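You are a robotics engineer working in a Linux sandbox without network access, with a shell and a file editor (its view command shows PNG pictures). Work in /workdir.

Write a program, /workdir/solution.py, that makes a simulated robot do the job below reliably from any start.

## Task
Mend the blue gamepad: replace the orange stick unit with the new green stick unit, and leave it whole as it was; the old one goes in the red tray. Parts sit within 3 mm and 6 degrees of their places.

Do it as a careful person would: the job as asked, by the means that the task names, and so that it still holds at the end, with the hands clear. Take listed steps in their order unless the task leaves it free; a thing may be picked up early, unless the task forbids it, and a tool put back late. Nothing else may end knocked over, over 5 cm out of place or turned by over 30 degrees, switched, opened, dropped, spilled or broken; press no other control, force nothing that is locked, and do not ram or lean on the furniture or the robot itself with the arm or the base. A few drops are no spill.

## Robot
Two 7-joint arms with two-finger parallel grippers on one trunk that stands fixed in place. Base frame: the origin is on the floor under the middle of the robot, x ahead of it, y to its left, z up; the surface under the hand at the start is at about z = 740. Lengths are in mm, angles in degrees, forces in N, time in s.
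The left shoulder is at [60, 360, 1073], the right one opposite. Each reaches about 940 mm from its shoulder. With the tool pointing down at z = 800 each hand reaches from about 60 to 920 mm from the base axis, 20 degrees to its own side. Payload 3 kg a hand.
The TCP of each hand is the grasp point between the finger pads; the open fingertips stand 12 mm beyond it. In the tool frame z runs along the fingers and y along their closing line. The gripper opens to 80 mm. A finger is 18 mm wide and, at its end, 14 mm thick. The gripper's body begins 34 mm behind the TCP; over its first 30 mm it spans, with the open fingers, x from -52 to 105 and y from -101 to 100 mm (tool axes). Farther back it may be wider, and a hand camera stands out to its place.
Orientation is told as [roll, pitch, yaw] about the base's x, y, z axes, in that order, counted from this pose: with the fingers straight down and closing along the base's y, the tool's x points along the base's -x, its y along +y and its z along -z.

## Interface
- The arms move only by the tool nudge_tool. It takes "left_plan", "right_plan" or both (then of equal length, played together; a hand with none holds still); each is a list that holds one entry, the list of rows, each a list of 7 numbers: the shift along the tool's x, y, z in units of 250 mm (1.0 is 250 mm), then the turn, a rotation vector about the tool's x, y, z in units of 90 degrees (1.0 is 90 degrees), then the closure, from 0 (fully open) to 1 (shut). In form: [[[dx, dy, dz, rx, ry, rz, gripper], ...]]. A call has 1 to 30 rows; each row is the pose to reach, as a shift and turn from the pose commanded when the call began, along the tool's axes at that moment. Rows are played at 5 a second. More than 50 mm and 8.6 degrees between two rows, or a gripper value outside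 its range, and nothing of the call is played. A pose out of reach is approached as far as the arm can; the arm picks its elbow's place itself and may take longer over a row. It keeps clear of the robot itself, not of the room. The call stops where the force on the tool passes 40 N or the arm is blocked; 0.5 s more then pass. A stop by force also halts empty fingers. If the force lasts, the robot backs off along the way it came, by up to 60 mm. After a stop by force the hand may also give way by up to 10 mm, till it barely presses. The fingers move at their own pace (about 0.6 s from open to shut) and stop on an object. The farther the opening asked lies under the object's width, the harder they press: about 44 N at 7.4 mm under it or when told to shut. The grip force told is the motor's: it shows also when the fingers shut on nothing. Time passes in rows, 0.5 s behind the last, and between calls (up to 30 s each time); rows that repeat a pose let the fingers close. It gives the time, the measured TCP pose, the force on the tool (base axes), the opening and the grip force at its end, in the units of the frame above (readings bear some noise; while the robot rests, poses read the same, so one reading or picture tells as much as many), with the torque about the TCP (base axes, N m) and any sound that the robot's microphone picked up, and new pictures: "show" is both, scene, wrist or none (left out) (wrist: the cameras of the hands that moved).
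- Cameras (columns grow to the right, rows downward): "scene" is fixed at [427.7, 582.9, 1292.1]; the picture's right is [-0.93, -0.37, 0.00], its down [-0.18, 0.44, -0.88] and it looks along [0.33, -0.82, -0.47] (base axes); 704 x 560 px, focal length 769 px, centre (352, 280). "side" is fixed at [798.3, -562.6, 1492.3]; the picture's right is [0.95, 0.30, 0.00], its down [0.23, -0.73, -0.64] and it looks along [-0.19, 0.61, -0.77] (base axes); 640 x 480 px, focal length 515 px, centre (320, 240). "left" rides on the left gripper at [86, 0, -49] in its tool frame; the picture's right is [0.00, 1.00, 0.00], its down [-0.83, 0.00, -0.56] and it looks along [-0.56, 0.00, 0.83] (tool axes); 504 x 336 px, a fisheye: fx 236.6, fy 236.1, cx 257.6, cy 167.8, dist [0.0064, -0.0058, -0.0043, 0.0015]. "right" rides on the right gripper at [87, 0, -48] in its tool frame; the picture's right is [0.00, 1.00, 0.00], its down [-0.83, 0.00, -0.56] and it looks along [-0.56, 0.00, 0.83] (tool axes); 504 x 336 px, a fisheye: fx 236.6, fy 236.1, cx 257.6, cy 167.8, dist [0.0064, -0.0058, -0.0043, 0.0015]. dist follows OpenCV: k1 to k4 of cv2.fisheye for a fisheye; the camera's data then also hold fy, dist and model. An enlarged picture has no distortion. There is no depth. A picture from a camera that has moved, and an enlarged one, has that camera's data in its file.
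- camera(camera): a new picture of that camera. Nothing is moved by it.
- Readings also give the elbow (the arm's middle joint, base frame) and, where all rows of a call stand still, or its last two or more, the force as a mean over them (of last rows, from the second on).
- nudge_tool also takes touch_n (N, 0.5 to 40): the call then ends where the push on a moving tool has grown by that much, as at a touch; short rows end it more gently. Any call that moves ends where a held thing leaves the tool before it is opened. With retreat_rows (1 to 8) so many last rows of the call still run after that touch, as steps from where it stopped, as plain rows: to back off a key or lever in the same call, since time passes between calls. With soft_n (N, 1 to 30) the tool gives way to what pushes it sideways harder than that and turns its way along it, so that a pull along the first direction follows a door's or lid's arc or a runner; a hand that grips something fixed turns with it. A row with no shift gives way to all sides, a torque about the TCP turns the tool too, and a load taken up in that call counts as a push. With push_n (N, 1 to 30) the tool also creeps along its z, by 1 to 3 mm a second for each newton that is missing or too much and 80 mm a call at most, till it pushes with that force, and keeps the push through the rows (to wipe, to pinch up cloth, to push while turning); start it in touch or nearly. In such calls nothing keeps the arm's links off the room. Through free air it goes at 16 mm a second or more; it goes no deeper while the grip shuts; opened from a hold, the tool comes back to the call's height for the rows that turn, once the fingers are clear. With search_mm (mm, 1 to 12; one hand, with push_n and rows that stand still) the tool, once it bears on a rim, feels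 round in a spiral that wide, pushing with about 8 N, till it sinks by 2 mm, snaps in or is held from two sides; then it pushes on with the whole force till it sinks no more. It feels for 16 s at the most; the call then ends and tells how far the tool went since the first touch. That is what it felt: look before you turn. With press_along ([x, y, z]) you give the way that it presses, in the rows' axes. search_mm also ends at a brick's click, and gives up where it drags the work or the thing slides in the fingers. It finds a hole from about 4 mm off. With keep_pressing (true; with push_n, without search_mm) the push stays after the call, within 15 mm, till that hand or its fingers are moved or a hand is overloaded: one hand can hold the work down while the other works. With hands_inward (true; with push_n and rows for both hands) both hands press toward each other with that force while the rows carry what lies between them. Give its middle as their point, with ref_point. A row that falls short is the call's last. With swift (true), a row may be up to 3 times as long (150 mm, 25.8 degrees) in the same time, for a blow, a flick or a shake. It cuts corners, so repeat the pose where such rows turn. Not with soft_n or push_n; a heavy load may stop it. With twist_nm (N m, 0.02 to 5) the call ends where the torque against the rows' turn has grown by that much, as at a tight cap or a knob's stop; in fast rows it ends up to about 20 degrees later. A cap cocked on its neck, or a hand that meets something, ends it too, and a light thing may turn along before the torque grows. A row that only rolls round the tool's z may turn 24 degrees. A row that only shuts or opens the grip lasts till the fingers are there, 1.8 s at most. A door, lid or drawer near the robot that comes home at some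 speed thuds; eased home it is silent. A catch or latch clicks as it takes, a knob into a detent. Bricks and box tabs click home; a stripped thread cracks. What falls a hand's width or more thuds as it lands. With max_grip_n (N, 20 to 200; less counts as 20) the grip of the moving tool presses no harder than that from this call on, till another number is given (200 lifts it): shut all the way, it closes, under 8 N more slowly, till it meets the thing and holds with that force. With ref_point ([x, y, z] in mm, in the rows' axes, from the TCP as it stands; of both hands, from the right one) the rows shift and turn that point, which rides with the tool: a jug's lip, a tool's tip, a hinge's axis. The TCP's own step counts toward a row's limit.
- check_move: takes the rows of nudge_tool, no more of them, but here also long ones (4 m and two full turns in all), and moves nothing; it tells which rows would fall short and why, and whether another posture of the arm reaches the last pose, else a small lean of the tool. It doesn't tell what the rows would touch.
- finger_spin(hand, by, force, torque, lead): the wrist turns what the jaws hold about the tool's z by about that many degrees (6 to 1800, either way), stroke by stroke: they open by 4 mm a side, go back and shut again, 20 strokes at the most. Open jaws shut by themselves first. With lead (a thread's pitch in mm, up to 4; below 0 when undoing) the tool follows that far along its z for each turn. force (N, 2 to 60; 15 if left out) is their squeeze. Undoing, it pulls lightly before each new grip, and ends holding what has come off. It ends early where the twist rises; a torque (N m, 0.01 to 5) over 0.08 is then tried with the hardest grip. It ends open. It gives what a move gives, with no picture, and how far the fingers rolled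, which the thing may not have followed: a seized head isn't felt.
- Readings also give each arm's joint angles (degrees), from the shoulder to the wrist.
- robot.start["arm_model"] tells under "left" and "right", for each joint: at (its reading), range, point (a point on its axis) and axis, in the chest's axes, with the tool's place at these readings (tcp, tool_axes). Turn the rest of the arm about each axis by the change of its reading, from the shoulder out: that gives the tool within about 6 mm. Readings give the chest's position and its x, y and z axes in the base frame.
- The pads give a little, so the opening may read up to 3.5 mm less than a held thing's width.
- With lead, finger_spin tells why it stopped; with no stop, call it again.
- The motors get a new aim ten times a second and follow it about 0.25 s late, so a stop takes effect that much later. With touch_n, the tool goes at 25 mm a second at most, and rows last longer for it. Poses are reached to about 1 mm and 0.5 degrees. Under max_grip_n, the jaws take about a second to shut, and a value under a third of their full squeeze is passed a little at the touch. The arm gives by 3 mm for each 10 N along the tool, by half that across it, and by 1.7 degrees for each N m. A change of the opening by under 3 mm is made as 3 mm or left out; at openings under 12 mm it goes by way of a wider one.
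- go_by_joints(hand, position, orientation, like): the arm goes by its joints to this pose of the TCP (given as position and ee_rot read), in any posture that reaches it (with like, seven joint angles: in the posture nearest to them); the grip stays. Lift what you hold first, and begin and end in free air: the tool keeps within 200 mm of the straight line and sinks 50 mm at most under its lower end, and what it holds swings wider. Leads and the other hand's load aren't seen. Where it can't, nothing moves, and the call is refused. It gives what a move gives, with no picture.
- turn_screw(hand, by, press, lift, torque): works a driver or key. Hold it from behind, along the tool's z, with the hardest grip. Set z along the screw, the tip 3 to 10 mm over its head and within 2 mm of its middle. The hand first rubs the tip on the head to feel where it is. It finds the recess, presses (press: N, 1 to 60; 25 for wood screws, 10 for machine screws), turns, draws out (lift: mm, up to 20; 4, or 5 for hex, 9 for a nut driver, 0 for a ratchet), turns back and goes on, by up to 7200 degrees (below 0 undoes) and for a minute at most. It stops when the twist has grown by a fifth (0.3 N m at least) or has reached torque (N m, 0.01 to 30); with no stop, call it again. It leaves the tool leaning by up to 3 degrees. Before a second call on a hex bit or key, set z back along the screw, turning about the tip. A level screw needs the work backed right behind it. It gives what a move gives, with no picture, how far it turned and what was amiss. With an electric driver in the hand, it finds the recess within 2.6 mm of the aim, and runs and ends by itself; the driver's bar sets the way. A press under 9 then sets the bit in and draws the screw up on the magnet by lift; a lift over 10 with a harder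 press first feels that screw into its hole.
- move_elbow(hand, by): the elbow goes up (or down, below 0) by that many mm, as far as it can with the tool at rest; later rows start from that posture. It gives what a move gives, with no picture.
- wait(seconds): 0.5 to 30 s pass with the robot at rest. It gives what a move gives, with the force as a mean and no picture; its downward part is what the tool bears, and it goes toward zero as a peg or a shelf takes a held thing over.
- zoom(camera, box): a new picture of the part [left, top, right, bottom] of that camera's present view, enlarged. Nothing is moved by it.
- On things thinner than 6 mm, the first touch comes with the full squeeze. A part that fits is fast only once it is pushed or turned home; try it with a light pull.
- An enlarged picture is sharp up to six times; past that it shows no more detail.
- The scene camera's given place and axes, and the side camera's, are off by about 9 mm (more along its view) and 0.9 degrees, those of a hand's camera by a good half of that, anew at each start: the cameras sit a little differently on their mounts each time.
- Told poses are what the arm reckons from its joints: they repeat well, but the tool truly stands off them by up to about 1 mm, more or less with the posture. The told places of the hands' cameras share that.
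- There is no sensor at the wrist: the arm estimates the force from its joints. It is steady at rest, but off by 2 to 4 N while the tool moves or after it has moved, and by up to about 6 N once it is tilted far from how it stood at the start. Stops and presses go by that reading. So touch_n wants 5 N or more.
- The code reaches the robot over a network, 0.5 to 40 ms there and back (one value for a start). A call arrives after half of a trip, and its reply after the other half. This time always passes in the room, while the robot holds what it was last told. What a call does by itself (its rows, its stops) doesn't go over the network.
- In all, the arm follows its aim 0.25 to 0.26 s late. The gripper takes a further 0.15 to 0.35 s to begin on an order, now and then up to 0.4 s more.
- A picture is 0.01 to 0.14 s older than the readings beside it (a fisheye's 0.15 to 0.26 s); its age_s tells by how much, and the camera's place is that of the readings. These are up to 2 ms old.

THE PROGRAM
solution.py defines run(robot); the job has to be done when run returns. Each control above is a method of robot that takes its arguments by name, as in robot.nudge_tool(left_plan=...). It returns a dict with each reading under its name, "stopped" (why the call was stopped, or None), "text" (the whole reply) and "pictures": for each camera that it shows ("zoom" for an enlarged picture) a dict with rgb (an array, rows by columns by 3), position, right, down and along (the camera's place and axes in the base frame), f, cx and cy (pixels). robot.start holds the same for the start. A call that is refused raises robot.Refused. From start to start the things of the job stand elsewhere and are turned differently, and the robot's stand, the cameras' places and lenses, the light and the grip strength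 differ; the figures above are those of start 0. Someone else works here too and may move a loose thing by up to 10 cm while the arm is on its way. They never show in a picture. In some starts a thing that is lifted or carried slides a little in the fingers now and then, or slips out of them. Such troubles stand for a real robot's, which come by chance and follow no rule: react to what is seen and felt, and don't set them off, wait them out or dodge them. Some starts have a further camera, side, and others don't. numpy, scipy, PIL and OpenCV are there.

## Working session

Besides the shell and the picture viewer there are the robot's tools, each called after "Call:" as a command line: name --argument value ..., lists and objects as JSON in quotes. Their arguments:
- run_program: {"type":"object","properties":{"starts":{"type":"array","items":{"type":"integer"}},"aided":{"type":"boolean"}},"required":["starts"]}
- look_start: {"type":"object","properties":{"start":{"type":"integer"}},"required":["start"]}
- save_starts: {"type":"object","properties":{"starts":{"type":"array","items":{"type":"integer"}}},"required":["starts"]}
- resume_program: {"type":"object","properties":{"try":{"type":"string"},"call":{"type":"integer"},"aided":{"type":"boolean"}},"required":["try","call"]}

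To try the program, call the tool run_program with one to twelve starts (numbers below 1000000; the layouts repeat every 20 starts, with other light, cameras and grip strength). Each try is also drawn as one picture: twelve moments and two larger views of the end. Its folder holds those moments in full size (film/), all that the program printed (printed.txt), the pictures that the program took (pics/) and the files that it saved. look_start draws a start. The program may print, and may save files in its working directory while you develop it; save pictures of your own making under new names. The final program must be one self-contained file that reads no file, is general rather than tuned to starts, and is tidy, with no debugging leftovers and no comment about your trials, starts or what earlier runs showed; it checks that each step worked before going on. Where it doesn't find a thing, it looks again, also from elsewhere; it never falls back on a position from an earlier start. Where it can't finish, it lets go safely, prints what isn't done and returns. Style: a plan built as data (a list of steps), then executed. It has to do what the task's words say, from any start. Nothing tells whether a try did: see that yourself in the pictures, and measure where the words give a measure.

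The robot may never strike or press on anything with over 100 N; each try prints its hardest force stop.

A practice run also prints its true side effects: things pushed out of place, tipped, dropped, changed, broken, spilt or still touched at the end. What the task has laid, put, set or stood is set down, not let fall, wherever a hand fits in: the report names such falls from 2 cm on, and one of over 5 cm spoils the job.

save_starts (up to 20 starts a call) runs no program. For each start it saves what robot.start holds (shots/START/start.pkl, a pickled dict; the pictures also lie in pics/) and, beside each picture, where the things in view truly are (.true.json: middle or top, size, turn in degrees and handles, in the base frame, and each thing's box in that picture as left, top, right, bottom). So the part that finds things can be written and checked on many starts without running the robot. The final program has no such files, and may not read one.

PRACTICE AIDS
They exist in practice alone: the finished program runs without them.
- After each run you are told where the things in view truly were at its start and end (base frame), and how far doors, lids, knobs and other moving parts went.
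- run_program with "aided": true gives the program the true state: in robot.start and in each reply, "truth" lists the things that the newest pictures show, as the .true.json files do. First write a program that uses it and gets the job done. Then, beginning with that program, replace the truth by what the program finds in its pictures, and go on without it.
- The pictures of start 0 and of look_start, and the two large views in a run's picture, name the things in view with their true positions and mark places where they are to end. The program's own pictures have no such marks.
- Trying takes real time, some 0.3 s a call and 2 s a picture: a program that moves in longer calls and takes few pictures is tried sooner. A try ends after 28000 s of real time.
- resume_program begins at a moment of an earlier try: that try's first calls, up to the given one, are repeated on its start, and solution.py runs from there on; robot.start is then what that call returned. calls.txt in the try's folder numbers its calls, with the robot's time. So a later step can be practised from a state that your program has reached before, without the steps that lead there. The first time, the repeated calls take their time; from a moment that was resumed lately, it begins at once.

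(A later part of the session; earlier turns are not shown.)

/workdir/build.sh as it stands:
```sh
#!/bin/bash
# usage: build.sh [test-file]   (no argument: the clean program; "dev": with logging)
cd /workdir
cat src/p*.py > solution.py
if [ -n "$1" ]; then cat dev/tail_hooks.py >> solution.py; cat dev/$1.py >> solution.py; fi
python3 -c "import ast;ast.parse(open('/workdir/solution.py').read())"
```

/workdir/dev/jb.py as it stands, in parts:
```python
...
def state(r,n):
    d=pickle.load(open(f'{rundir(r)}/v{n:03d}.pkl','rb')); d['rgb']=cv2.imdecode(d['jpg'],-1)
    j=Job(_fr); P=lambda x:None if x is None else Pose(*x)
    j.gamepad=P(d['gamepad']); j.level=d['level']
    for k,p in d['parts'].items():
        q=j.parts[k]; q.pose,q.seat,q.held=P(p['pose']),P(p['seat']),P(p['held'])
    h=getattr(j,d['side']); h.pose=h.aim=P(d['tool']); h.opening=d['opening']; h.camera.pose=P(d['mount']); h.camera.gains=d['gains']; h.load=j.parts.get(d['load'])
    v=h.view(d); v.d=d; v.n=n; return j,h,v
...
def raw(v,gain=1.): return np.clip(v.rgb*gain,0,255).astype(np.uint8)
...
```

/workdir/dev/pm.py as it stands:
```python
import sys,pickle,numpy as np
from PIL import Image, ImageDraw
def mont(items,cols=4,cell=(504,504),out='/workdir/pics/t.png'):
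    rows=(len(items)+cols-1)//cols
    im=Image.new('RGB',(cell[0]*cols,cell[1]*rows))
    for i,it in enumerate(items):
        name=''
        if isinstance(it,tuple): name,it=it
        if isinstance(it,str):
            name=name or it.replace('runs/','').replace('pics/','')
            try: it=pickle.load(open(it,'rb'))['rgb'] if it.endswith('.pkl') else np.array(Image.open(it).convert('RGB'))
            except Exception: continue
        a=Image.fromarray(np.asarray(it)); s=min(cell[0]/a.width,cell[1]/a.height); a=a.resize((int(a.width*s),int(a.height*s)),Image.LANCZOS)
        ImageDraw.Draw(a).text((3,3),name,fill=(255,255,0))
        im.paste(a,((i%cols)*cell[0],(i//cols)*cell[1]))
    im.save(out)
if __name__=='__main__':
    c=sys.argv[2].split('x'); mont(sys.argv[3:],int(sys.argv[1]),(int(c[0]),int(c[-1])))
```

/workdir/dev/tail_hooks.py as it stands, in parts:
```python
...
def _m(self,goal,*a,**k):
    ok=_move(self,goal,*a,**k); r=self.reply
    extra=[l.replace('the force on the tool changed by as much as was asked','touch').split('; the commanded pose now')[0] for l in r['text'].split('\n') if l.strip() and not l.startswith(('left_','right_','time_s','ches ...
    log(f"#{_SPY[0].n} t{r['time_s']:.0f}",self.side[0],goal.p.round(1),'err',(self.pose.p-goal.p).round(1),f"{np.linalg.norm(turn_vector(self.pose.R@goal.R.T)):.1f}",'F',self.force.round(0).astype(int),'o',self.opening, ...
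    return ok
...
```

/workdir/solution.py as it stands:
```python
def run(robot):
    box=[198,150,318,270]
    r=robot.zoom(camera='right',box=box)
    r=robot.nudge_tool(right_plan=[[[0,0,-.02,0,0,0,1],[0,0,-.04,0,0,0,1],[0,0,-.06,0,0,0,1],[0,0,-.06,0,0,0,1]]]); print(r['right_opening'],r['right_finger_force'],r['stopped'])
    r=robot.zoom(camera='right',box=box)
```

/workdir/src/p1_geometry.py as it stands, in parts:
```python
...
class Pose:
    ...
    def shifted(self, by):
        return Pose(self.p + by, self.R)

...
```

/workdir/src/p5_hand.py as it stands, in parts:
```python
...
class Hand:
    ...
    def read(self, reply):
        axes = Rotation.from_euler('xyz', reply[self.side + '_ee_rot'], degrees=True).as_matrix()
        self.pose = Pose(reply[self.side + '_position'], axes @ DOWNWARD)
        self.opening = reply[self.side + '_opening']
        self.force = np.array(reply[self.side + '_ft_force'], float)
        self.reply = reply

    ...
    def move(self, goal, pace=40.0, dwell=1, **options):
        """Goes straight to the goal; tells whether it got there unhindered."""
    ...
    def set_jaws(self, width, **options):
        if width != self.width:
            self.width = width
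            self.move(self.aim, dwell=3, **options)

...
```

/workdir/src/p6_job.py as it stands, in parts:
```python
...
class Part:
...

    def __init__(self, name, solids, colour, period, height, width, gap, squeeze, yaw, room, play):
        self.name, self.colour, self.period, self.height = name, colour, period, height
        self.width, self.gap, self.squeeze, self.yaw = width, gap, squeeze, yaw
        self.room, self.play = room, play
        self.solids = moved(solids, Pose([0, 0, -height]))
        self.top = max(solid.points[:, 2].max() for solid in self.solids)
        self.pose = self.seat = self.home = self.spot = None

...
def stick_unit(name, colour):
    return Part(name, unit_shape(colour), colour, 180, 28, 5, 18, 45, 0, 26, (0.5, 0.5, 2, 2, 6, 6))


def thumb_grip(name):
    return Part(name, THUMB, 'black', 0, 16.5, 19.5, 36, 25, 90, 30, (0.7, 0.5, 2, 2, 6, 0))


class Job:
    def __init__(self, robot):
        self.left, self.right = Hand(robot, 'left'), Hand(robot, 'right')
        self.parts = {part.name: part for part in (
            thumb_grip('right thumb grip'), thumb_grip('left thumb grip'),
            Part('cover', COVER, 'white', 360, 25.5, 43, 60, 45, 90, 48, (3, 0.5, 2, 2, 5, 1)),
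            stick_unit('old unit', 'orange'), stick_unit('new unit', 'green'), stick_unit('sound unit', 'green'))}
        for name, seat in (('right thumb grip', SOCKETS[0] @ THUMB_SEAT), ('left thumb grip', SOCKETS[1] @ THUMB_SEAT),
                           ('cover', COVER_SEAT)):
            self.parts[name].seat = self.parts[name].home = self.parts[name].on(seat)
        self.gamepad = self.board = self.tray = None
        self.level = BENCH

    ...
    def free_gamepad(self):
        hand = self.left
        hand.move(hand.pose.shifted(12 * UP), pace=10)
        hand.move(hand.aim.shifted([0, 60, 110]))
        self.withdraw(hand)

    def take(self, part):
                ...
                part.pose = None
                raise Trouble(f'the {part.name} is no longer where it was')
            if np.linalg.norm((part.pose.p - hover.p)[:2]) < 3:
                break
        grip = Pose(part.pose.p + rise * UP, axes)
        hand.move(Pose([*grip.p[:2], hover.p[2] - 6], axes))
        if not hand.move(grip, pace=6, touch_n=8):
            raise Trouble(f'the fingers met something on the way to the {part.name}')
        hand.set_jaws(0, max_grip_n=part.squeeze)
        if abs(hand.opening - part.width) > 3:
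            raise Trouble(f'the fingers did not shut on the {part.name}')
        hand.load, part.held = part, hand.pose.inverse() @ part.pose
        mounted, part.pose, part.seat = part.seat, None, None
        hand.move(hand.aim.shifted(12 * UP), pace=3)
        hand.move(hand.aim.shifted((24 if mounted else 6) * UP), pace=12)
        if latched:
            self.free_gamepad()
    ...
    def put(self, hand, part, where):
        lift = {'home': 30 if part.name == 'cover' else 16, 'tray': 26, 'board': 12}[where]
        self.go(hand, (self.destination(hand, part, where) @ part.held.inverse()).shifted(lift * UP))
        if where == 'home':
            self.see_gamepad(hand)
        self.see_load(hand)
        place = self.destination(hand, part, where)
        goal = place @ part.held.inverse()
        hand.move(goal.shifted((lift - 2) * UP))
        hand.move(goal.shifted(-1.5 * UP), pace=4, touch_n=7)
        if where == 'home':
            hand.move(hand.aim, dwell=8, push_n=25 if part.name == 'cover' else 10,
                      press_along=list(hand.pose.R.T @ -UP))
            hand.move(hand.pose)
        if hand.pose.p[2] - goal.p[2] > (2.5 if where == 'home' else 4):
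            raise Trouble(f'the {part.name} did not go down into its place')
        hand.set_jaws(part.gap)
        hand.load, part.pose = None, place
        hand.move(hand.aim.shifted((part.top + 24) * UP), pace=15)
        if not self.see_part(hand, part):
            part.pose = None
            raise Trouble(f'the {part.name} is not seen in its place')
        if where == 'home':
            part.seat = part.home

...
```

Call:
resume_program --try "runs/014_start0" --call 227

```text
start 0: the program ran to its end; ended at 275 s after 3 calls; force stops 0; side effects: mend thumb1 is still touched; picture: runs/016_start0/film.png
truly, at the start (base frame, mm): green stick unit middle [787.0, 112.0, 763.0], turned 38.0 degrees; black thumb grip middle [676.0, -32.0, 787.0], turned -90.0 degrees; black thumb grip middle [676.0, -67.0, 787.0], turned -90.0 degrees; stick cover middle [679.0, -50.0, 771.0], turned -90.0 degrees; mend tray top [760.0, -245.0, 750.0], turned -90.0 degrees; red tray middle [760.0, -245.0, 757.0], turned -90.0 degrees; blue gamepad middle [672.0, -50.0, 760.0], turned -90.0 degrees; brown work board middle [700.0, -50.0, 762.0], turned -90.0 degrees; blue jack plug middle [788.0, -476.0, 746.0], turned -90.0 degrees; yellow jack plug middle [816.0, -494.0, 746.0], turned -90.0 degrees; blue gamepad leaflet middle [947.0, -74.0, 873.0], turned -90.0 degrees; blue patch lead middle [653.0, -578.0, 742.0]; yellow patch lead middle [678.0, -578.0, 742.0]; white patch lead middle [704.0, -578.0, 742.0]; white jack plug middle [844.0, -512.0, 746.0], turned -90.0 degrees; red patch lead middle [731.0, -578.0, 742.0]
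truly, at the end (base frame, mm): green stick unit middle [677.0, -67.0, 772.0], turned -90.0 degrees; black thumb grip middle [684.0, -174.0, 769.0], turned -90.0 degrees; black thumb grip middle [614.0, -264.0, 754.0], turned -90.0 degrees; stick cover middle [680.0, -49.0, 771.0], turned -90.0 degrees; orange stick unit middle [757.0, -244.0, 765.0], turned -90.0 degrees; mend tray top [760.0, -245.0, 750.0], turned -90.0 degrees; red tray middle [760.0, -245.0, 757.0], turned -90.0 degrees; blue gamepad middle [673.0, -49.0, 760.0], turned -90.0 degrees; brown work board middle [700.0, -50.0, 762.0], turned -90.0 degrees; blue gamepad leaflet middle [947.0, -74.0, 873.0], turned -90.0 degrees; yellow cloth middle [649.0, 501.0, 763.0], its own corners [[648.0, 508.0, 741.0], [619.0, 407.0, 741.0], [632.0, 477.0, 800.0], [670.0, 619.0, 741.0]], 22% lying open
12.8 23.2 None
```

```bash
cd /workdir && python3 dev/pm.py 2 600x600 runs/016_start0/pics/*zoom.png
```

```text
(no output)
```

View /workdir/pics/t.png

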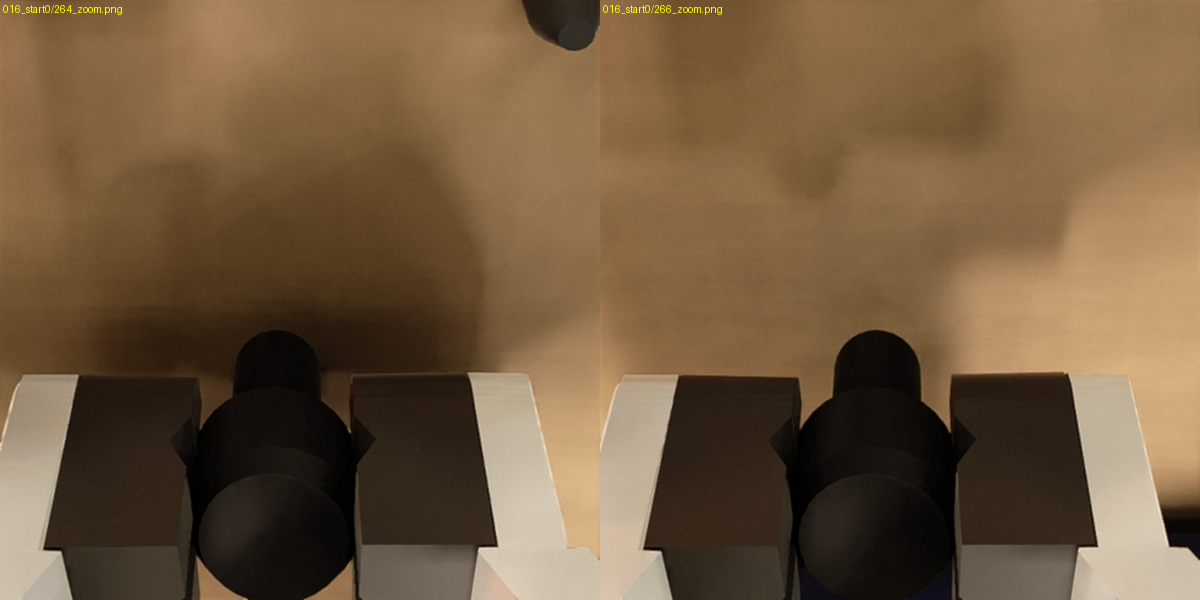

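```bash
cd /workdir && grep -h 'stopped in' runs/013_start0/log.txt | head -3 | cut -c60-700; sed -n '/===== cover board/,/===== old/p' runs/014_start0/log.txt | cut -c1-150 | grep '^#' | head -24
```

```text
0  0] o 4.8 touch_n=7 ["stopped in row 4 (left hand): the force on the tool changed by as much as was asked; the commanded pose now lies on the row's line, as far along as the tool got"]
2 -1  1] o 19.9 touch_n=7 ["stopped in row 4 (right hand): the force on the tool changed by as much as was asked; the commanded pose now lies on the row's line, as far along as the tool got"]
F [-1  0  0] o 19.8 touch_n=7 ["stopped in row 4 (right hand): the force on the tool changed by as much as was asked; the commanded pose now lies on the row's line, as far along as the tool got"]
#104 t124 r [ 684.6 -174.   809.9] err [-0.6  0.4  0.1] 0.0 F [-1  1  0] o 35.8  
#105 t125 r [ 654.6 -174.   915.9] err [ 0.2 -0.   0.9] 0.1 F [0 0 1] o 35.8  
#106 t128 r [ 480. -430. 1000.] err [ 0.  -0.3 -0.6] 0.3 F [-2  0  0] o 35.8  
#107 t130 l [ 479.9  430.  1000.2] err [ 0.2 -0.3  0.3] 0.1 F [-1 -2  0] o 0.0  
#108 t134 l [661.1  64.6 906.4] err [-0.2  0.3  0.2] 0.2 F [-3  0  1] o 0.0  
#109 t136 l [661.1   4.6 794.4] err [0.2 0.5 0. ] 0.2 F [-3 -1  2] o 0.0  
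#110 t137 l [661.1   4.6 783.4] err [ 0.9 -0.1  2.3] 0.1 F [-3 -1  6] o 0.0 touch_n=5 
#111 t139 l [661.4   4.6 784.1] err [ 3.3 -1.7  1.2] 0.9 F [-2 -1 26] o 0.0 push_n=24 keep_pressing=True 
#112 t143 r [679.  -50.3 809.9] err [-1.   0.4 -0.3] 0.3 F [ 0 -1  1] o 35.8  
#113 t144 r [679.  -50.3 804.7] err [-0.7  0.2  0.1] 0.3 F [-1 -2  1] o 35.8  
#114 t145 r [678.8 -50.2 804.7] err [-0.2 -0.2  0.1] 0.4 F [ 1 -1  0] o 59.8  
#117 t147 r [678.8 -50.3 798.7] err [-0.5  0.  -0.1] 0.4 F [-1  0  0] o 59.8  
#118 t149 r [678.8 -50.3 789. ] err [-0.4 -0.2  0.1] 0.4 F [-1  1  1] o 59.8 touch_n=8 
#119 t150 r [678.7 -50.4 789.1] err [ 0.  -0.4 -0.4] 0.2 F [ 1 -1  1] o 43.1 max_grip_n=45 
#120 t152 r [678.7 -50.5 801. ] err [-0.5  0.1 -0.2] 0.2 F [-1 -1  0] o 43.1  ['heard: pop']
#121 t153 r [678.5 -50.5 824.9] err [-0.   0.1  0.3] 0.2 F [ 1 -2  0] o 43.1  
#122 t154 l [664.7   2.9 797.3] err [ -3.    1.2 -11.7] 1.0 F [-5 -2  3] o 0.0  
#123 t156 l [661.7  64.1 895.6] err [-0.9  1.1 -1.1] 0.2 F [-2 -1  1] o 0.0  
#124 t156 l [631.4  64.4 915.9] err [-0.2 -0.  -0.6] 0.2 F [-2 -2  0] o 0.0  
#125 t160 l [ 480.  430. 1000.] err [-1.5 -0.4 -0.8] 0.2 F [-2 -2 -2] o 0.0  
#128 t163 r [ 608.2 -182.   825.5] err [0.3 0.1 0. ] 0.4 F [ 0 -2  0] o 43.1  
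#129 t164 r [ 608.2 -182.   784.9] err [0.5 0.1 0.1] 0.2 F [ 0 -1  1] o 43.1  
#132 t166 r [ 608.1 -181.5  783.1] err [0.5 0.2 0. ] 0.2 F [-1 -1  1] o 43.1  
#133 t167 r [ 608.1 -181.5  771.6] err [0.5 0.4 2.1] 0.2 F [ 1 -1  0] o 43.1 touch_n=7 ['stopped in row 4 (right hand): touch']
```

```bash
cd /workdir && python3 - <<'EOF'
s=open('src/p6_job.py').read()
s=s.replace("period, height, width, gap, squeeze, yaw, room, play):","period, height, width, gap, shut, yaw, room, play):")
s=s.replace("self.width, self.gap, self.squeeze, self.yaw = width, gap, squeeze, yaw","self.width, self.gap, self.shut, self.yaw = width, gap, shut, yaw")
s=s.replace("180, 28, 5, 18, 45, 0, 26,","180, 28, 5, 18, 0, 0, 26,").replace("0, 16.5, 19.5, 36, 25, 90, 30,","0, 16.5, 19, 36, 17.5, 90, 30,").replace("25.5, 43, 60, 45, 90, 48","25.5, 43, 60, 0, 90, 48")
s=s.replace("hand.set_jaws(0, max_grip_n=part.squeeze)","hand.set_jaws(part.shut, max_grip_n=45)")
s=s.replace("""            hand.move(hand.aim, dwell=8, push_n=25 if part.name == 'cover' else 10,
                      press_along=list(hand.pose.R.T @ -UP))
            hand.move(hand.pose)
""","""            force = {'cover': 26}.get(part.name, 9)
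            hand.move(hand.aim.shifted(-(0.5 * force + 4) * UP), pace=1.5, touch_n=force)
""")
s=s.replace("""        hand.move(hand.pose.shifted(12 * UP), pace=10)
        hand.move(hand.aim.shifted([0, 60, 110]))""","""        hand.move(hand.aim.shifted(28 * UP), pace=8)
        hand.move(hand.aim.shifted([0, 60, 100]))""")
open('src/p6_job.py','w').write(s)
s=open('dev/tail_hooks.py').read()
s=s.replace("'o',self.opening,","'o',self.opening,'g',r[self.side+'_finger_force'],")
open('dev/tail_hooks.py','w').write(s)
EOF
./build.sh none
```

```text
(no output)
```

Call:
run_program --starts '[0,12]' --aided true

```text
start 0: the program ran to its end; ended at 315 s after 268 calls; force stops 0; side effects: none; picture: runs/017_start0/film.png
truly, at the start (base frame, mm): green stick unit middle [787.0, 112.0, 763.0], turned 38.0 degrees; black thumb grip middle [676.0, -32.0, 787.0], turned -90.0 degrees; black thumb grip middle [676.0, -67.0, 787.0], turned -90.0 degrees; stick cover middle [679.0, -50.0, 771.0], turned -90.0 degrees; mend tray top [760.0, -245.0, 750.0], turned -90.0 degrees; red tray middle [760.0, -245.0, 757.0], turned -90.0 degrees; blue gamepad middle [672.0, -50.0, 760.0], turned -90.0 degrees; brown work board middle [700.0, -50.0, 762.0], turned -90.0 degrees; blue jack plug middle [788.0, -476.0, 746.0], turned -90.0 degrees; yellow jack plug middle [816.0, -494.0, 746.0], turned -90.0 degrees; blue gamepad leaflet middle [947.0, -74.0, 873.0], turned -90.0 degrees; blue patch lead middle [653.0, -578.0, 742.0]; yellow patch lead middle [678.0, -578.0, 742.0]; white patch lead middle [704.0, -578.0, 742.0]; white jack plug middle [844.0, -512.0, 746.0], turned -90.0 degrees; red patch lead middle [731.0, -578.0, 742.0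]
truly, at the end (base frame, mm): green stick unit middle [677.0, -32.0, 772.0], turned 90.0 degrees; green stick unit middle [677.0, -67.0, 772.0], turned -90.0 degrees; black thumb grip middle [677.0, -32.0, 787.0], turned -93.0 degrees; black thumb grip middle [677.0, -67.0, 787.0], turned -89.0 degrees; stick cover middle [679.0, -50.0, 772.0], turned -90.0 degrees; orange stick unit middle [758.0, -243.0, 765.0], turned -90.0 degrees; mend tray top [760.0, -245.0, 750.0], turned -90.0 degrees; yellow cloth middle [649.0, 501.0, 763.0], its own corners [[648.0, 508.0, 741.0], [619.0, 407.0, 741.0], [632.0, 477.0, 800.0], [670.0, 619.0, 741.0]], 22% lying open; blue patch lead middle [653.0, -578.0, 742.0]; yellow patch lead middle [678.0, -578.0, 742.0]; white patch lead middle [704.0, -578.0, 742.0]; red patch lead middle [731.0, -578.0, 742.0]; blue jack plug middle [788.0, -476.0, 746.0], turned -90.0 degrees; green patch lead middle [758.0, -578.0, 742.0]; red tray middle [760.0, -245.0, 757.0], turned -90.0 degrees; yellow jack plug middle [816.0, -494.0, 746.0], turned -90.0 degrees
The gamepad is mended.

start 12: the program ran to its end; ended at 308 s after 266 calls; force stops 0; side effects: none; picture: runs/017_start12/film.png
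truly, at the start (base frame, mm): green stick unit middle [722.0, -137.0, 761.0], turned -173.0 degrees; black thumb grip middle [626.0, -82.0, 787.0], turned -90.0 degrees; black thumb grip middle [626.0, -117.0, 787.0], turned -90.0 degrees; stick cover middle [629.0, -100.0, 771.0], turned -90.0 degrees; mend tray top [710.0, -295.0, 750.0], turned -90.0 degrees; blue gamepad middle [622.0, -100.0, 760.0], turned -90.0 degrees; brown work board middle [650.0, -100.0, 762.0], turned -90.0 degrees; blue gamepad leaflet middle [904.0, -75.0, 873.0], turned -92.0 degrees; red tray middle [710.0, -295.0, 757.0], turned -90.0 degrees; yellow cloth middle [599.0, 452.0, 763.0], its own corners [[597.0, 458.0, 741.0], [569.0, 357.0, 741.0], [582.0, 427.0, 800.0], [620.0, 570.0, 741.0]], 22% lying open
truly, at the end (base frame, mm): green stick unit middle [627.0, -82.0, 772.0], turned -90.0 degrees; green stick unit middle [627.0, -117.0, 772.0], turned -90.0 degrees; black thumb grip middle [627.0, -82.0, 787.0], turned -91.0 degrees; black thumb grip middle [627.0, -117.0, 787.0], turned -90.0 degrees; stick cover middle [630.0, -99.0, 772.0], turned -89.0 degrees; orange stick unit middle [707.0, -292.0, 765.0], turned -90.0 degrees; mend tray top [710.0, -295.0, 750.0], turned -90.0 degrees; yellow cloth middle [599.0, 452.0, 763.0], its own corners [[597.0, 458.0, 741.0], [569.0, 357.0, 741.0], [582.0, 427.0, 800.0], [620.0, 570.0, 741.0]], 22% lying open; blue patch lead middle [604.0, -628.0, 742.0]; yellow patch lead middle [629.0, -628.0, 742.0]; red tray middle [710.0, -295.0, 757.0], turned -90.0 degrees; white patch lead middle [654.0, -628.0, 742.0]; blue jack plug middle [738.0, -526.0, 746.0], turned -90.0 degrees; red patch lead middle [681.0, -628.0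, 742.0]; green patch lead middle [708.0, -628.0, 742.0]; yellow jack plug middle [766.0, -544.0, 746.0], turned -90.0 degrees
The gamepad is mended.
```

```bash
cd /workdir && for s in 0 12; do sed -n '/===== new unit home/,$p' runs/017_start$s/log.txt | grep -A0 '=====\|touch_n=[7926]\|max_grip\|fit \|!!!' | cut -c1-175; echo; done
```

```text
===== new unit home
--
     fit 0.99/136 [593.5 -49.5 774.9] y-179.2 t0.0  green[594,-49,761]y91t0 0.1s
--
#170 t206 r [593.5 -49.6 774.9] err [ 0.1 -0.2  0.2] 0.4 F [-2 -2  1] o 4.7 g 44.4 max_grip_n=45 
--
     fit 0.99/67 [593.2 -50.  792.9] y-178.8 t0.8 held [0.  0.1 0.2][ -0.  -1. 179.] green[594,-50,780]y91t1 0.1s
--
     fit 0.68/391 [678.9 -50.8 746.8] y-0.3 t0.0
--
     fit 0.99/67 [674.7 -33.1 801.5] y179.6 t0.4 held [-0.   0.   0.2][  0.  -1. 179.] green[675,-33,788]y90t0 0.1s
--
#183 t218 r [675.8 -33.1 784.5] err [ 0.2 -0.9  5.1] 0.5 F [0 0 0] o 4.7 g 43.9 touch_n=7 ['stopped in row 5 (right hand): touch']
#184 t220 r [676.  -34.  781.1] err [-0.1  0.4  4.7] 0.0 F [-1  0  0] o 4.7 g 44.2 touch_n=9 ['stopped in row 7 (right hand): touch']
--
     fit 0.99/126 [675.4 -33.5 785.7] y179.7 t0.0  green[677,-33,772]y90t0 0.2s
===== cover home
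--
     fit 1.00/386 [ 608.1 -181.9  771.5] y-0.7 t0.0  stick[608,-182,755]y-91t0 0.2s
--
#196 t234 r [ 608.1 -182.1  771.7] err [ 0.1 -0.2  0.2] 0.3 F [-1 -1 -1] o 43.1 g 44.0 max_grip_n=45 
--
     fit 0.98/337 [ 607.8 -182.1  790.3] y-0.7 t0.1 held [-0.2 -0.1 -0.8][ 0.  0. 91.] stick[608,-182,774]y-91t0 0.2s
--
     fit 0.91/248 [678.6 -50.4 745.8] y0.4 t0.0
--
     fit 0.99/337 [679.2 -51.3 816.8] y-0.4 t0.3 held [ 0.  -0.  -0.9][ 0. -0. 91.] stick[679,-51,800]y-90t0 0.2s
--
#209 t247 r [678.5 -50.4 784. ] err [0.6 0.1 3.6] 0.4 F [ 0 -1  2] o 43.0 g 44.0 touch_n=7 ['stopped in row 9 (right hand): touch']
#210 t250 r [679.1 -50.3 770.6] err [ 0.9  0.5 16.8] 0.6 F [-2  0  3] o 43.0 g 43.4 touch_n=26 ['stopped in row 11 (right hand): touch']
--
     fit 0.99/278 [679.4 -50.6 788.2] y0.4 t0.0  green[677,-33,772]y90t0 green[676,-68,772]y-90t0 stick[679,-50,772]y-90t0 0.1s
===== left thumb grip home
--
     fit 0.98/85 [ 684.2 -174.7  763.4] y-0.0 t0.0  black[684,-173,754]y-90t0 0.1s
--
#223 t264 r [ 684.2 -174.7  763.2] err [-0.1  0.2  0. ] 0.2 F [-1 -1  2] o 18.0 g 4.6 max_grip_n=45 
--
     fit 0.92/53 [ 684.  -174.1  780.9] y-0.0 t2.4 held [-0.6 -0.1 -0.2][ 2.  2. 91.] black[684,-174,772]y-90t0 0.1s
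--
     fit 0.83/521 [679.6 -50.9 747.4] y-0.3 t0.0
--
     fit 0.91/53 [676.3 -33.  809.9] y-0.3 t3.0 held [-0.9 -0.5  0.4][-1.  1. 91.] black[676,-32,801]y-90t2 0.1s
--
#236 t276 r [676.  -34.1 794.8] err [0.9 0.7 4.4] 0.4 F [-1  0  0] o 18.0 g 4.6 touch_n=7 ['stopped in row 5 (right hand): touch']
#237 t278 r [676.9 -33.4 790.7] err [0.5 0.4 3.7] 0.1 F [-2  0  4] o 17.9 g 3.7 touch_n=9 
--
     fit 0.92/66 [677.  -32.9 795.6] y-0.1 t0.0  green[677,-32,772]y90t0 black[677,-32,787]y-93t0 0.1s
===== right thumb grip home
--
     fit 0.98/84 [ 614.2 -265.3  763.3] y-0.1 t0.0  black[614,-264,754]y-90t0 0.1s
--
#248 t290 r [ 614.2 -265.3  763.2] err [-0.1 -0.1  0.2] 0.5 F [0 0 0] o 17.2 g 6.4 max_grip_n=45 ['stopped in row 3 (right hand): the held thing left the tool; the commanded p
--
     fit 0.73/52 [ 614.6 -264.8  781.5] y-0.1 t3.0 held [-0.4 -0.2 -0.2][ 3.  2. 90.] black[615,-264,772]y-90t0 0.1s
--
     fit 0.85/386 [679.4 -50.5 747. ] y-0.5 t0.0
--
     fit 0.69/52 [675.6 -69.3 812.8] y-0.3 t1.6 held [ 0.1 -0.2 -0.9][ 2.  0. 90.] black[675,-68,803]y-90t3 0.1s
--
#261 t304 r [676.  -68.1 793.1] err [0.5 0.9 6.7] 0.5 F [ 0 -1  0] o 19.4 g 16.5 touch_n=7 ['stopped in row 5 (right hand): touch']
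#262 t306 r [676.5 -67.2 791.3] err [ 0.8 -0.1  3.7] 0.1 F [-2 -2  6] o 20.2 g 13.1 touch_n=9 
--
     fit 0.88/58 [676.8 -67.3 795.1] y-0.2 t0.0  green[677,-67,772]y-90t0 black[677,-67,787]y-89t6 0.1s

===== new unit home
--
     fit 0.99/137 [543.5 -98.7 773.8] y179.4 t0.0  green[545,-100,761]y-90t0 0.1s
--
#168 t200 r [543.4 -98.8 773.9] err [-0.2 -0.2  0. ] 0.3 F [ 1 -2  0] o 4.9 g 28.9 max_grip_n=45 
--
     fit 0.94/69 [543.8 -98.8 792.3] y179.6 t2.3 held [-0.5 -0.1 -0.5][  3.   0. 180.] green[545,-100,780]y-90t0 0.1s
--
     fit 0.68/399 [628.6 -98.6 745.8] y-0.4 t0.0
--
     fit 1.00/70 [625.  -80.4 800.7] y179.6 t1.2 held [-0.3 -0.1 -0.1][  1.  -0. 180.] green[626,-82,789]y-90t2 0.1s
--
#181 t212 r [625.4 -80.9 783.2] err [-0.5 -0.6  4.4] 0.1 F [ 0 -2  0] o 4.9 g 28.9 touch_n=7 ['stopped in row 5 (right hand): touch']
#182 t214 r [624.9 -81.5 779.1] err [0.3 0.4 5.6] 0.1 F [ 1 -2  0] o 4.9 g 29.0 touch_n=9 ['stopped in row 7 (right hand): touch']
--
     fit 0.99/125 [626.1 -81.1 784.3] y179.9 t0.0  green[627,-82,772]y-90t0 0.1s
===== cover home
--
     fit 0.99/382 [ 557.5 -235.1  771.4] y-0.6 t0.0  stick[558,-236,755]y-90t0 0.2s
--
#194 t228 r [ 557.7 -234.9  771.3] err [ 0.   0.3 -0.3] 0.2 F [ 1 -1 -1] o 43.2 g 28.6 max_grip_n=45 
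--
     fit 0.97/333 [ 557.8 -235.3  789.9] y-0.5 t0.2 held [ 0.3 -0.2 -0.8][-0.  0. 90.] stick[558,-237,774]y-90t0 0.2s
--
     fit 0.87/246 [628.7 -98.2 744.8] y0.2 t0.0
--
     fit 0.95/333 [628.7 -98.8 816.3] y-0.8 t0.7 held [ 0.4 -0.  -0.9][ 0. -0. 90.] stick[629,-100,800]y-90t0 0.1s
--
#207 t240 r [628.6 -97.8 782.9] err [ 0.1 -0.1 12.5] 0.2 F [ 0 -2 -2] o 43.2 g 28.9 touch_n=7 ['stopped in row 7 (right hand): touch']
#208 t244 r [628.7 -97.9 778.4] err [0.5 0.5 8.1] 0.5 F [-5 -2 16] o 43.2 g 28.9 touch_n=26 
--
     fit 0.99/274 [629.2 -98.5 787.8] y0.1 t0.0  green[627,-82,772]y-90t0 green[627,-117,772]y-90t0 stick[630,-99,772]y-90t0 0.2s
===== left thumb grip home
--
     fit 0.96/85 [ 634.4 -223.9  763. ] y-0.1 t0.0  black[635,-224,754]y-90t0 0.1s
--
#221 t259 r [ 634.5 -224.1  763. ] err [ 0.2 -0.4  0.1] 0.4 F [ 0 -4 -1] o 18.4 g 3.1 max_grip_n=45 
--
     fit 0.95/56 [ 634.4 -223.2  781.1] y-0.1 t1.7 held [-1.  -0.1  0. ][ 2.  1. 90.] black[635,-224,773]y-90t0 0.1s
--
     fit 0.82/506 [629.2 -98.5 747. ] y-0.4 t0.0
--
     fit 0.86/56 [625.3 -80.9 809. ] y0.3 t0.5 held [-1.2 -0.2  0.2][ 2.  2. 90.] black[626,-82,801]y-89t2 0.1s
--
#234 t271 r [626.1 -82.  794.2] err [0.7 0.3 4.8] 0.3 F [ 1 -1 -2] o 18.6 g 3.5 touch_n=7 ['stopped in row 5 (right hand): touch']
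#235 t273 r [626.8 -81.7 790.5] err [0.3 0.1 2.8] 0.1 F [ 0  0 -1] o 20.0 g 8.6 touch_n=9 ['stopped in row 7 (right hand): touch']
--
     fit 0.88/67 [626.5 -81.  795. ] y0.1 t0.0  green[627,-82,772]y-90t0 black[627,-82,787]y-91t3 0.1s
===== right thumb grip home
--
     fit 0.95/85 [ 563.5 -314.6  763.1] y-0.1 t0.0  black[564,-315,754]y-90t0 0.1s
--
#246 t285 r [ 563.5 -314.6  763. ] err [-0.   0.1 -0.1] 0.4 F [ 2 -4  1] o 18.4 g 3.5 max_grip_n=45 
--
     fit 0.89/56 [ 563.8 -314.1  780.6] y-0.1 t2.1 held [-0.5 -0.1 -0. ][ 2.  2. 90.] black[564,-315,772]y-90t0 0.1s
--
     fit 0.81/377 [629.1 -98.6 746.8] y-0.2 t0.0
--
     fit 0.93/56 [ 626.5 -115.5  811.7] y-0.5 t0.4 held [-0.8 -0.1  0.2][ 1.  2. 90.] black[627,-116,803]y-90t2 0.1s
--
#259 t297 r [ 625.8 -117.   794. ] err [1.1 0.  4.9] 0.2 F [ 0 -3 -2] o 19.7 g 7.7 touch_n=7 ['stopped in row 5 (right hand): touch']
#260 t299 r [ 626.9 -117.   790.4] err [0.3 0.3 3.9] 0.1 F [ 0 -4  6] o 20.2 g 10.8 touch_n=9 
--
     fit 0.88/59 [ 626.6 -116.5  795.2] y-0.4 t0.0  green[627,-117,772]y-90t0 black[627,-117,787]y-90t0 0.1s
```

```bash
cd /workdir && grep view runs/017_start12/log.txt | sed -n '28,60p' | awk '{print $2,$4}' | tr '\n' ';'; python3 dev/jb.py 3 520 017_start12= 35 36 40 41 42 45 46 50 51
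```

```text
28 see_part:cover<put;29 see_gamepad<tell_units_apart;30 see_gamepad<take;31 see_load:old_unit<take;32 see_load:old_unit<put;33 see_part:old_unit<put;34 see_part:new_unit<take;35 see_load:new_unit<take;36 see_gamepad<put;37 see_load:new_unit<put;38 see_part:new_unit<put;39 see_part:cover<take;40 see_load:cover<take;41 see_gamepad<put;42 see_load:cover<put;43 see_part:cover<put;44 see_part:left_thumb_grip<take;45 see_load:left_thumb_grip<take;46 see_gamepad<put;47 see_load:left_thumb_grip<put;48 see_part:left_thumb_grip<put;49 see_part:right_thumb_grip<take;50 see_load:right_thumb_grip<take;51 see_gamepad<put;52 see_load:right_thumb_grip<put;53 see_part:right_thumb_grip<put;
```

View /workdir/pics/t.png

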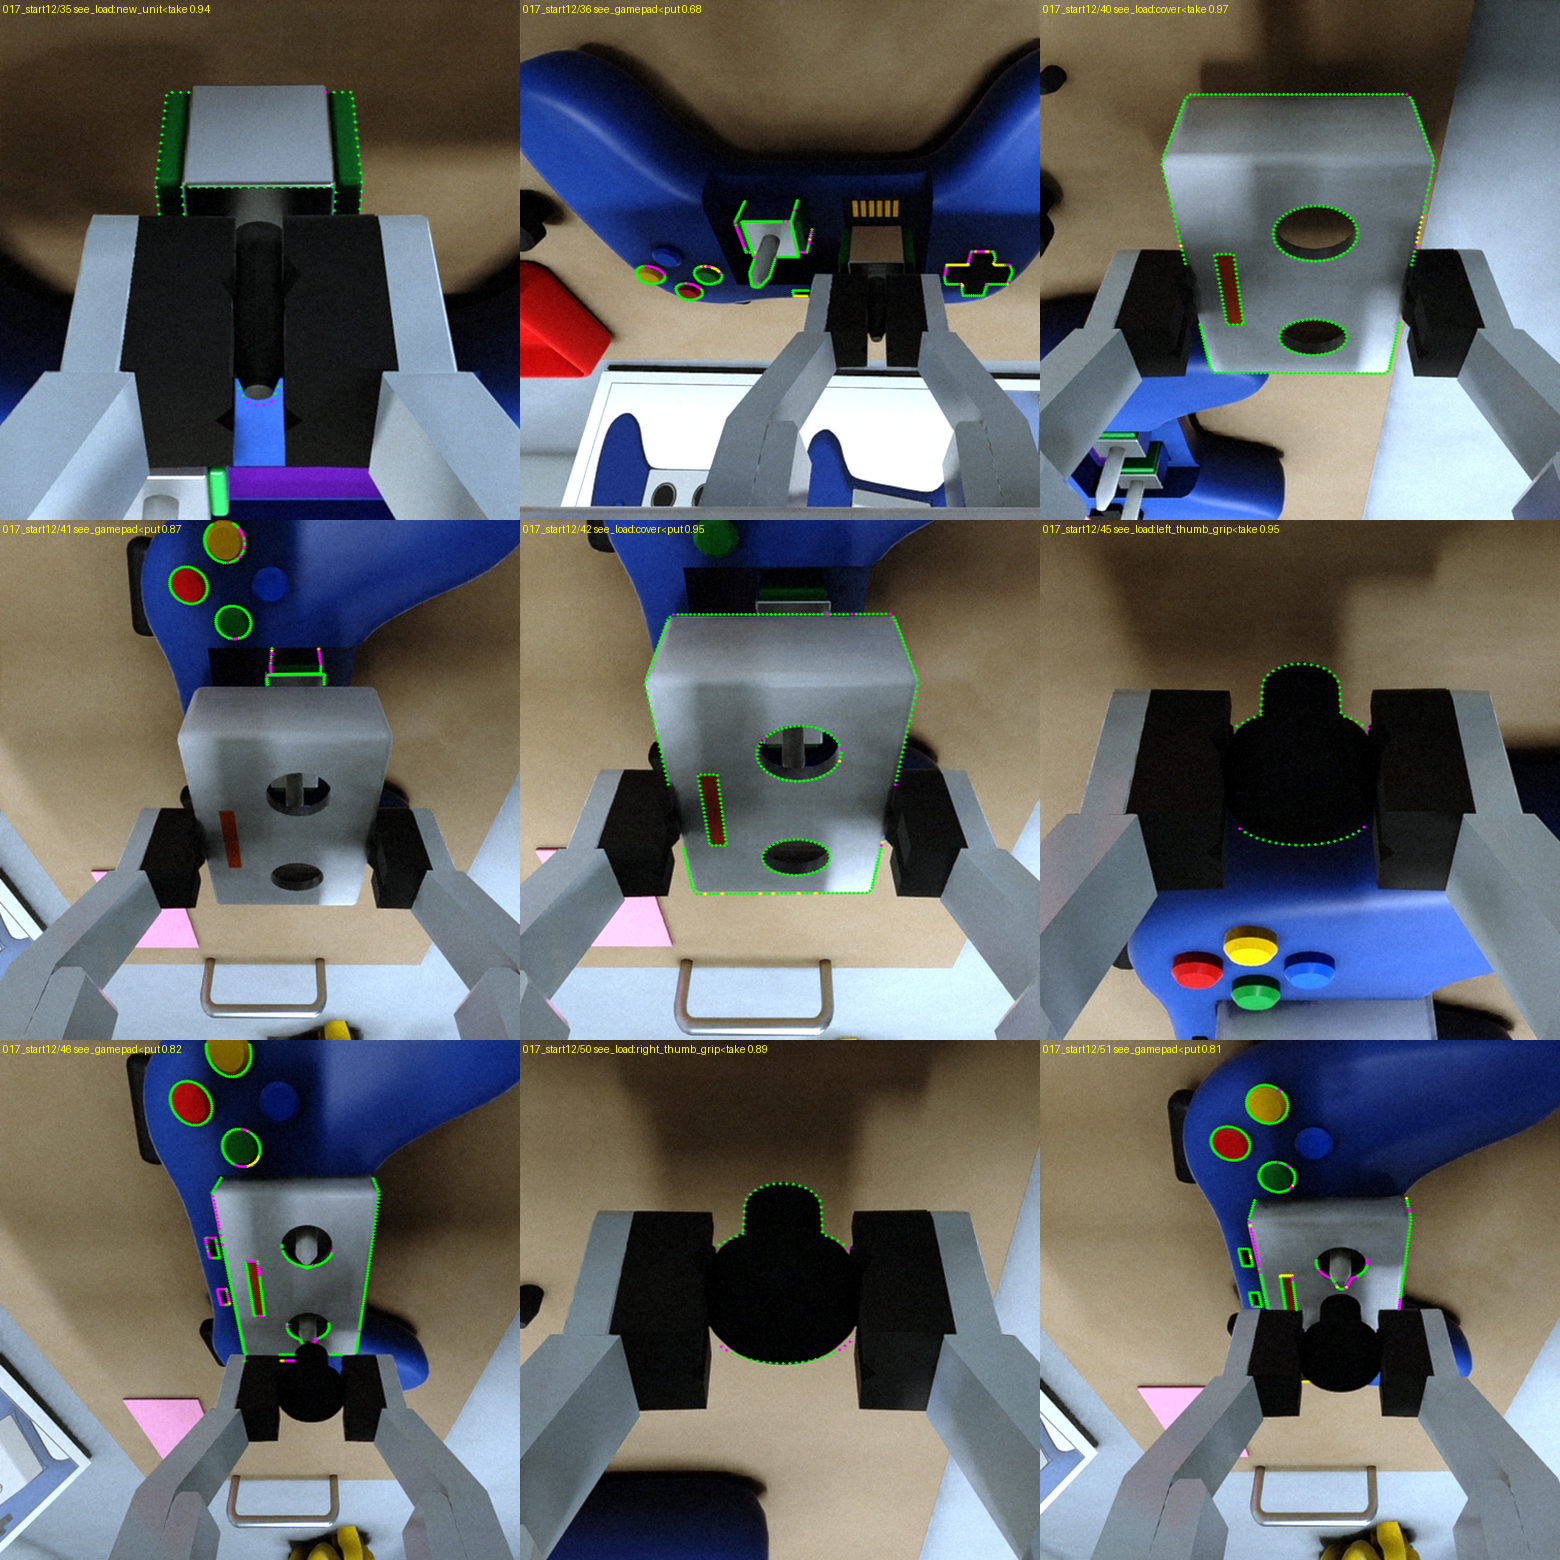

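```bash
cd /workdir && python3 - <<'EOF'
import sys; sys.path.insert(0,'dev')
from jb import *
ims=[]
for r in ('017_start0','017_start12'):
    for n in (34,35,38):
        j,h,v=state(r,n); ims.append((f'{r} {n}',raw(v,1.3)))
mont(ims,3,(480,480))
EOF
```

```text
(no output)
```

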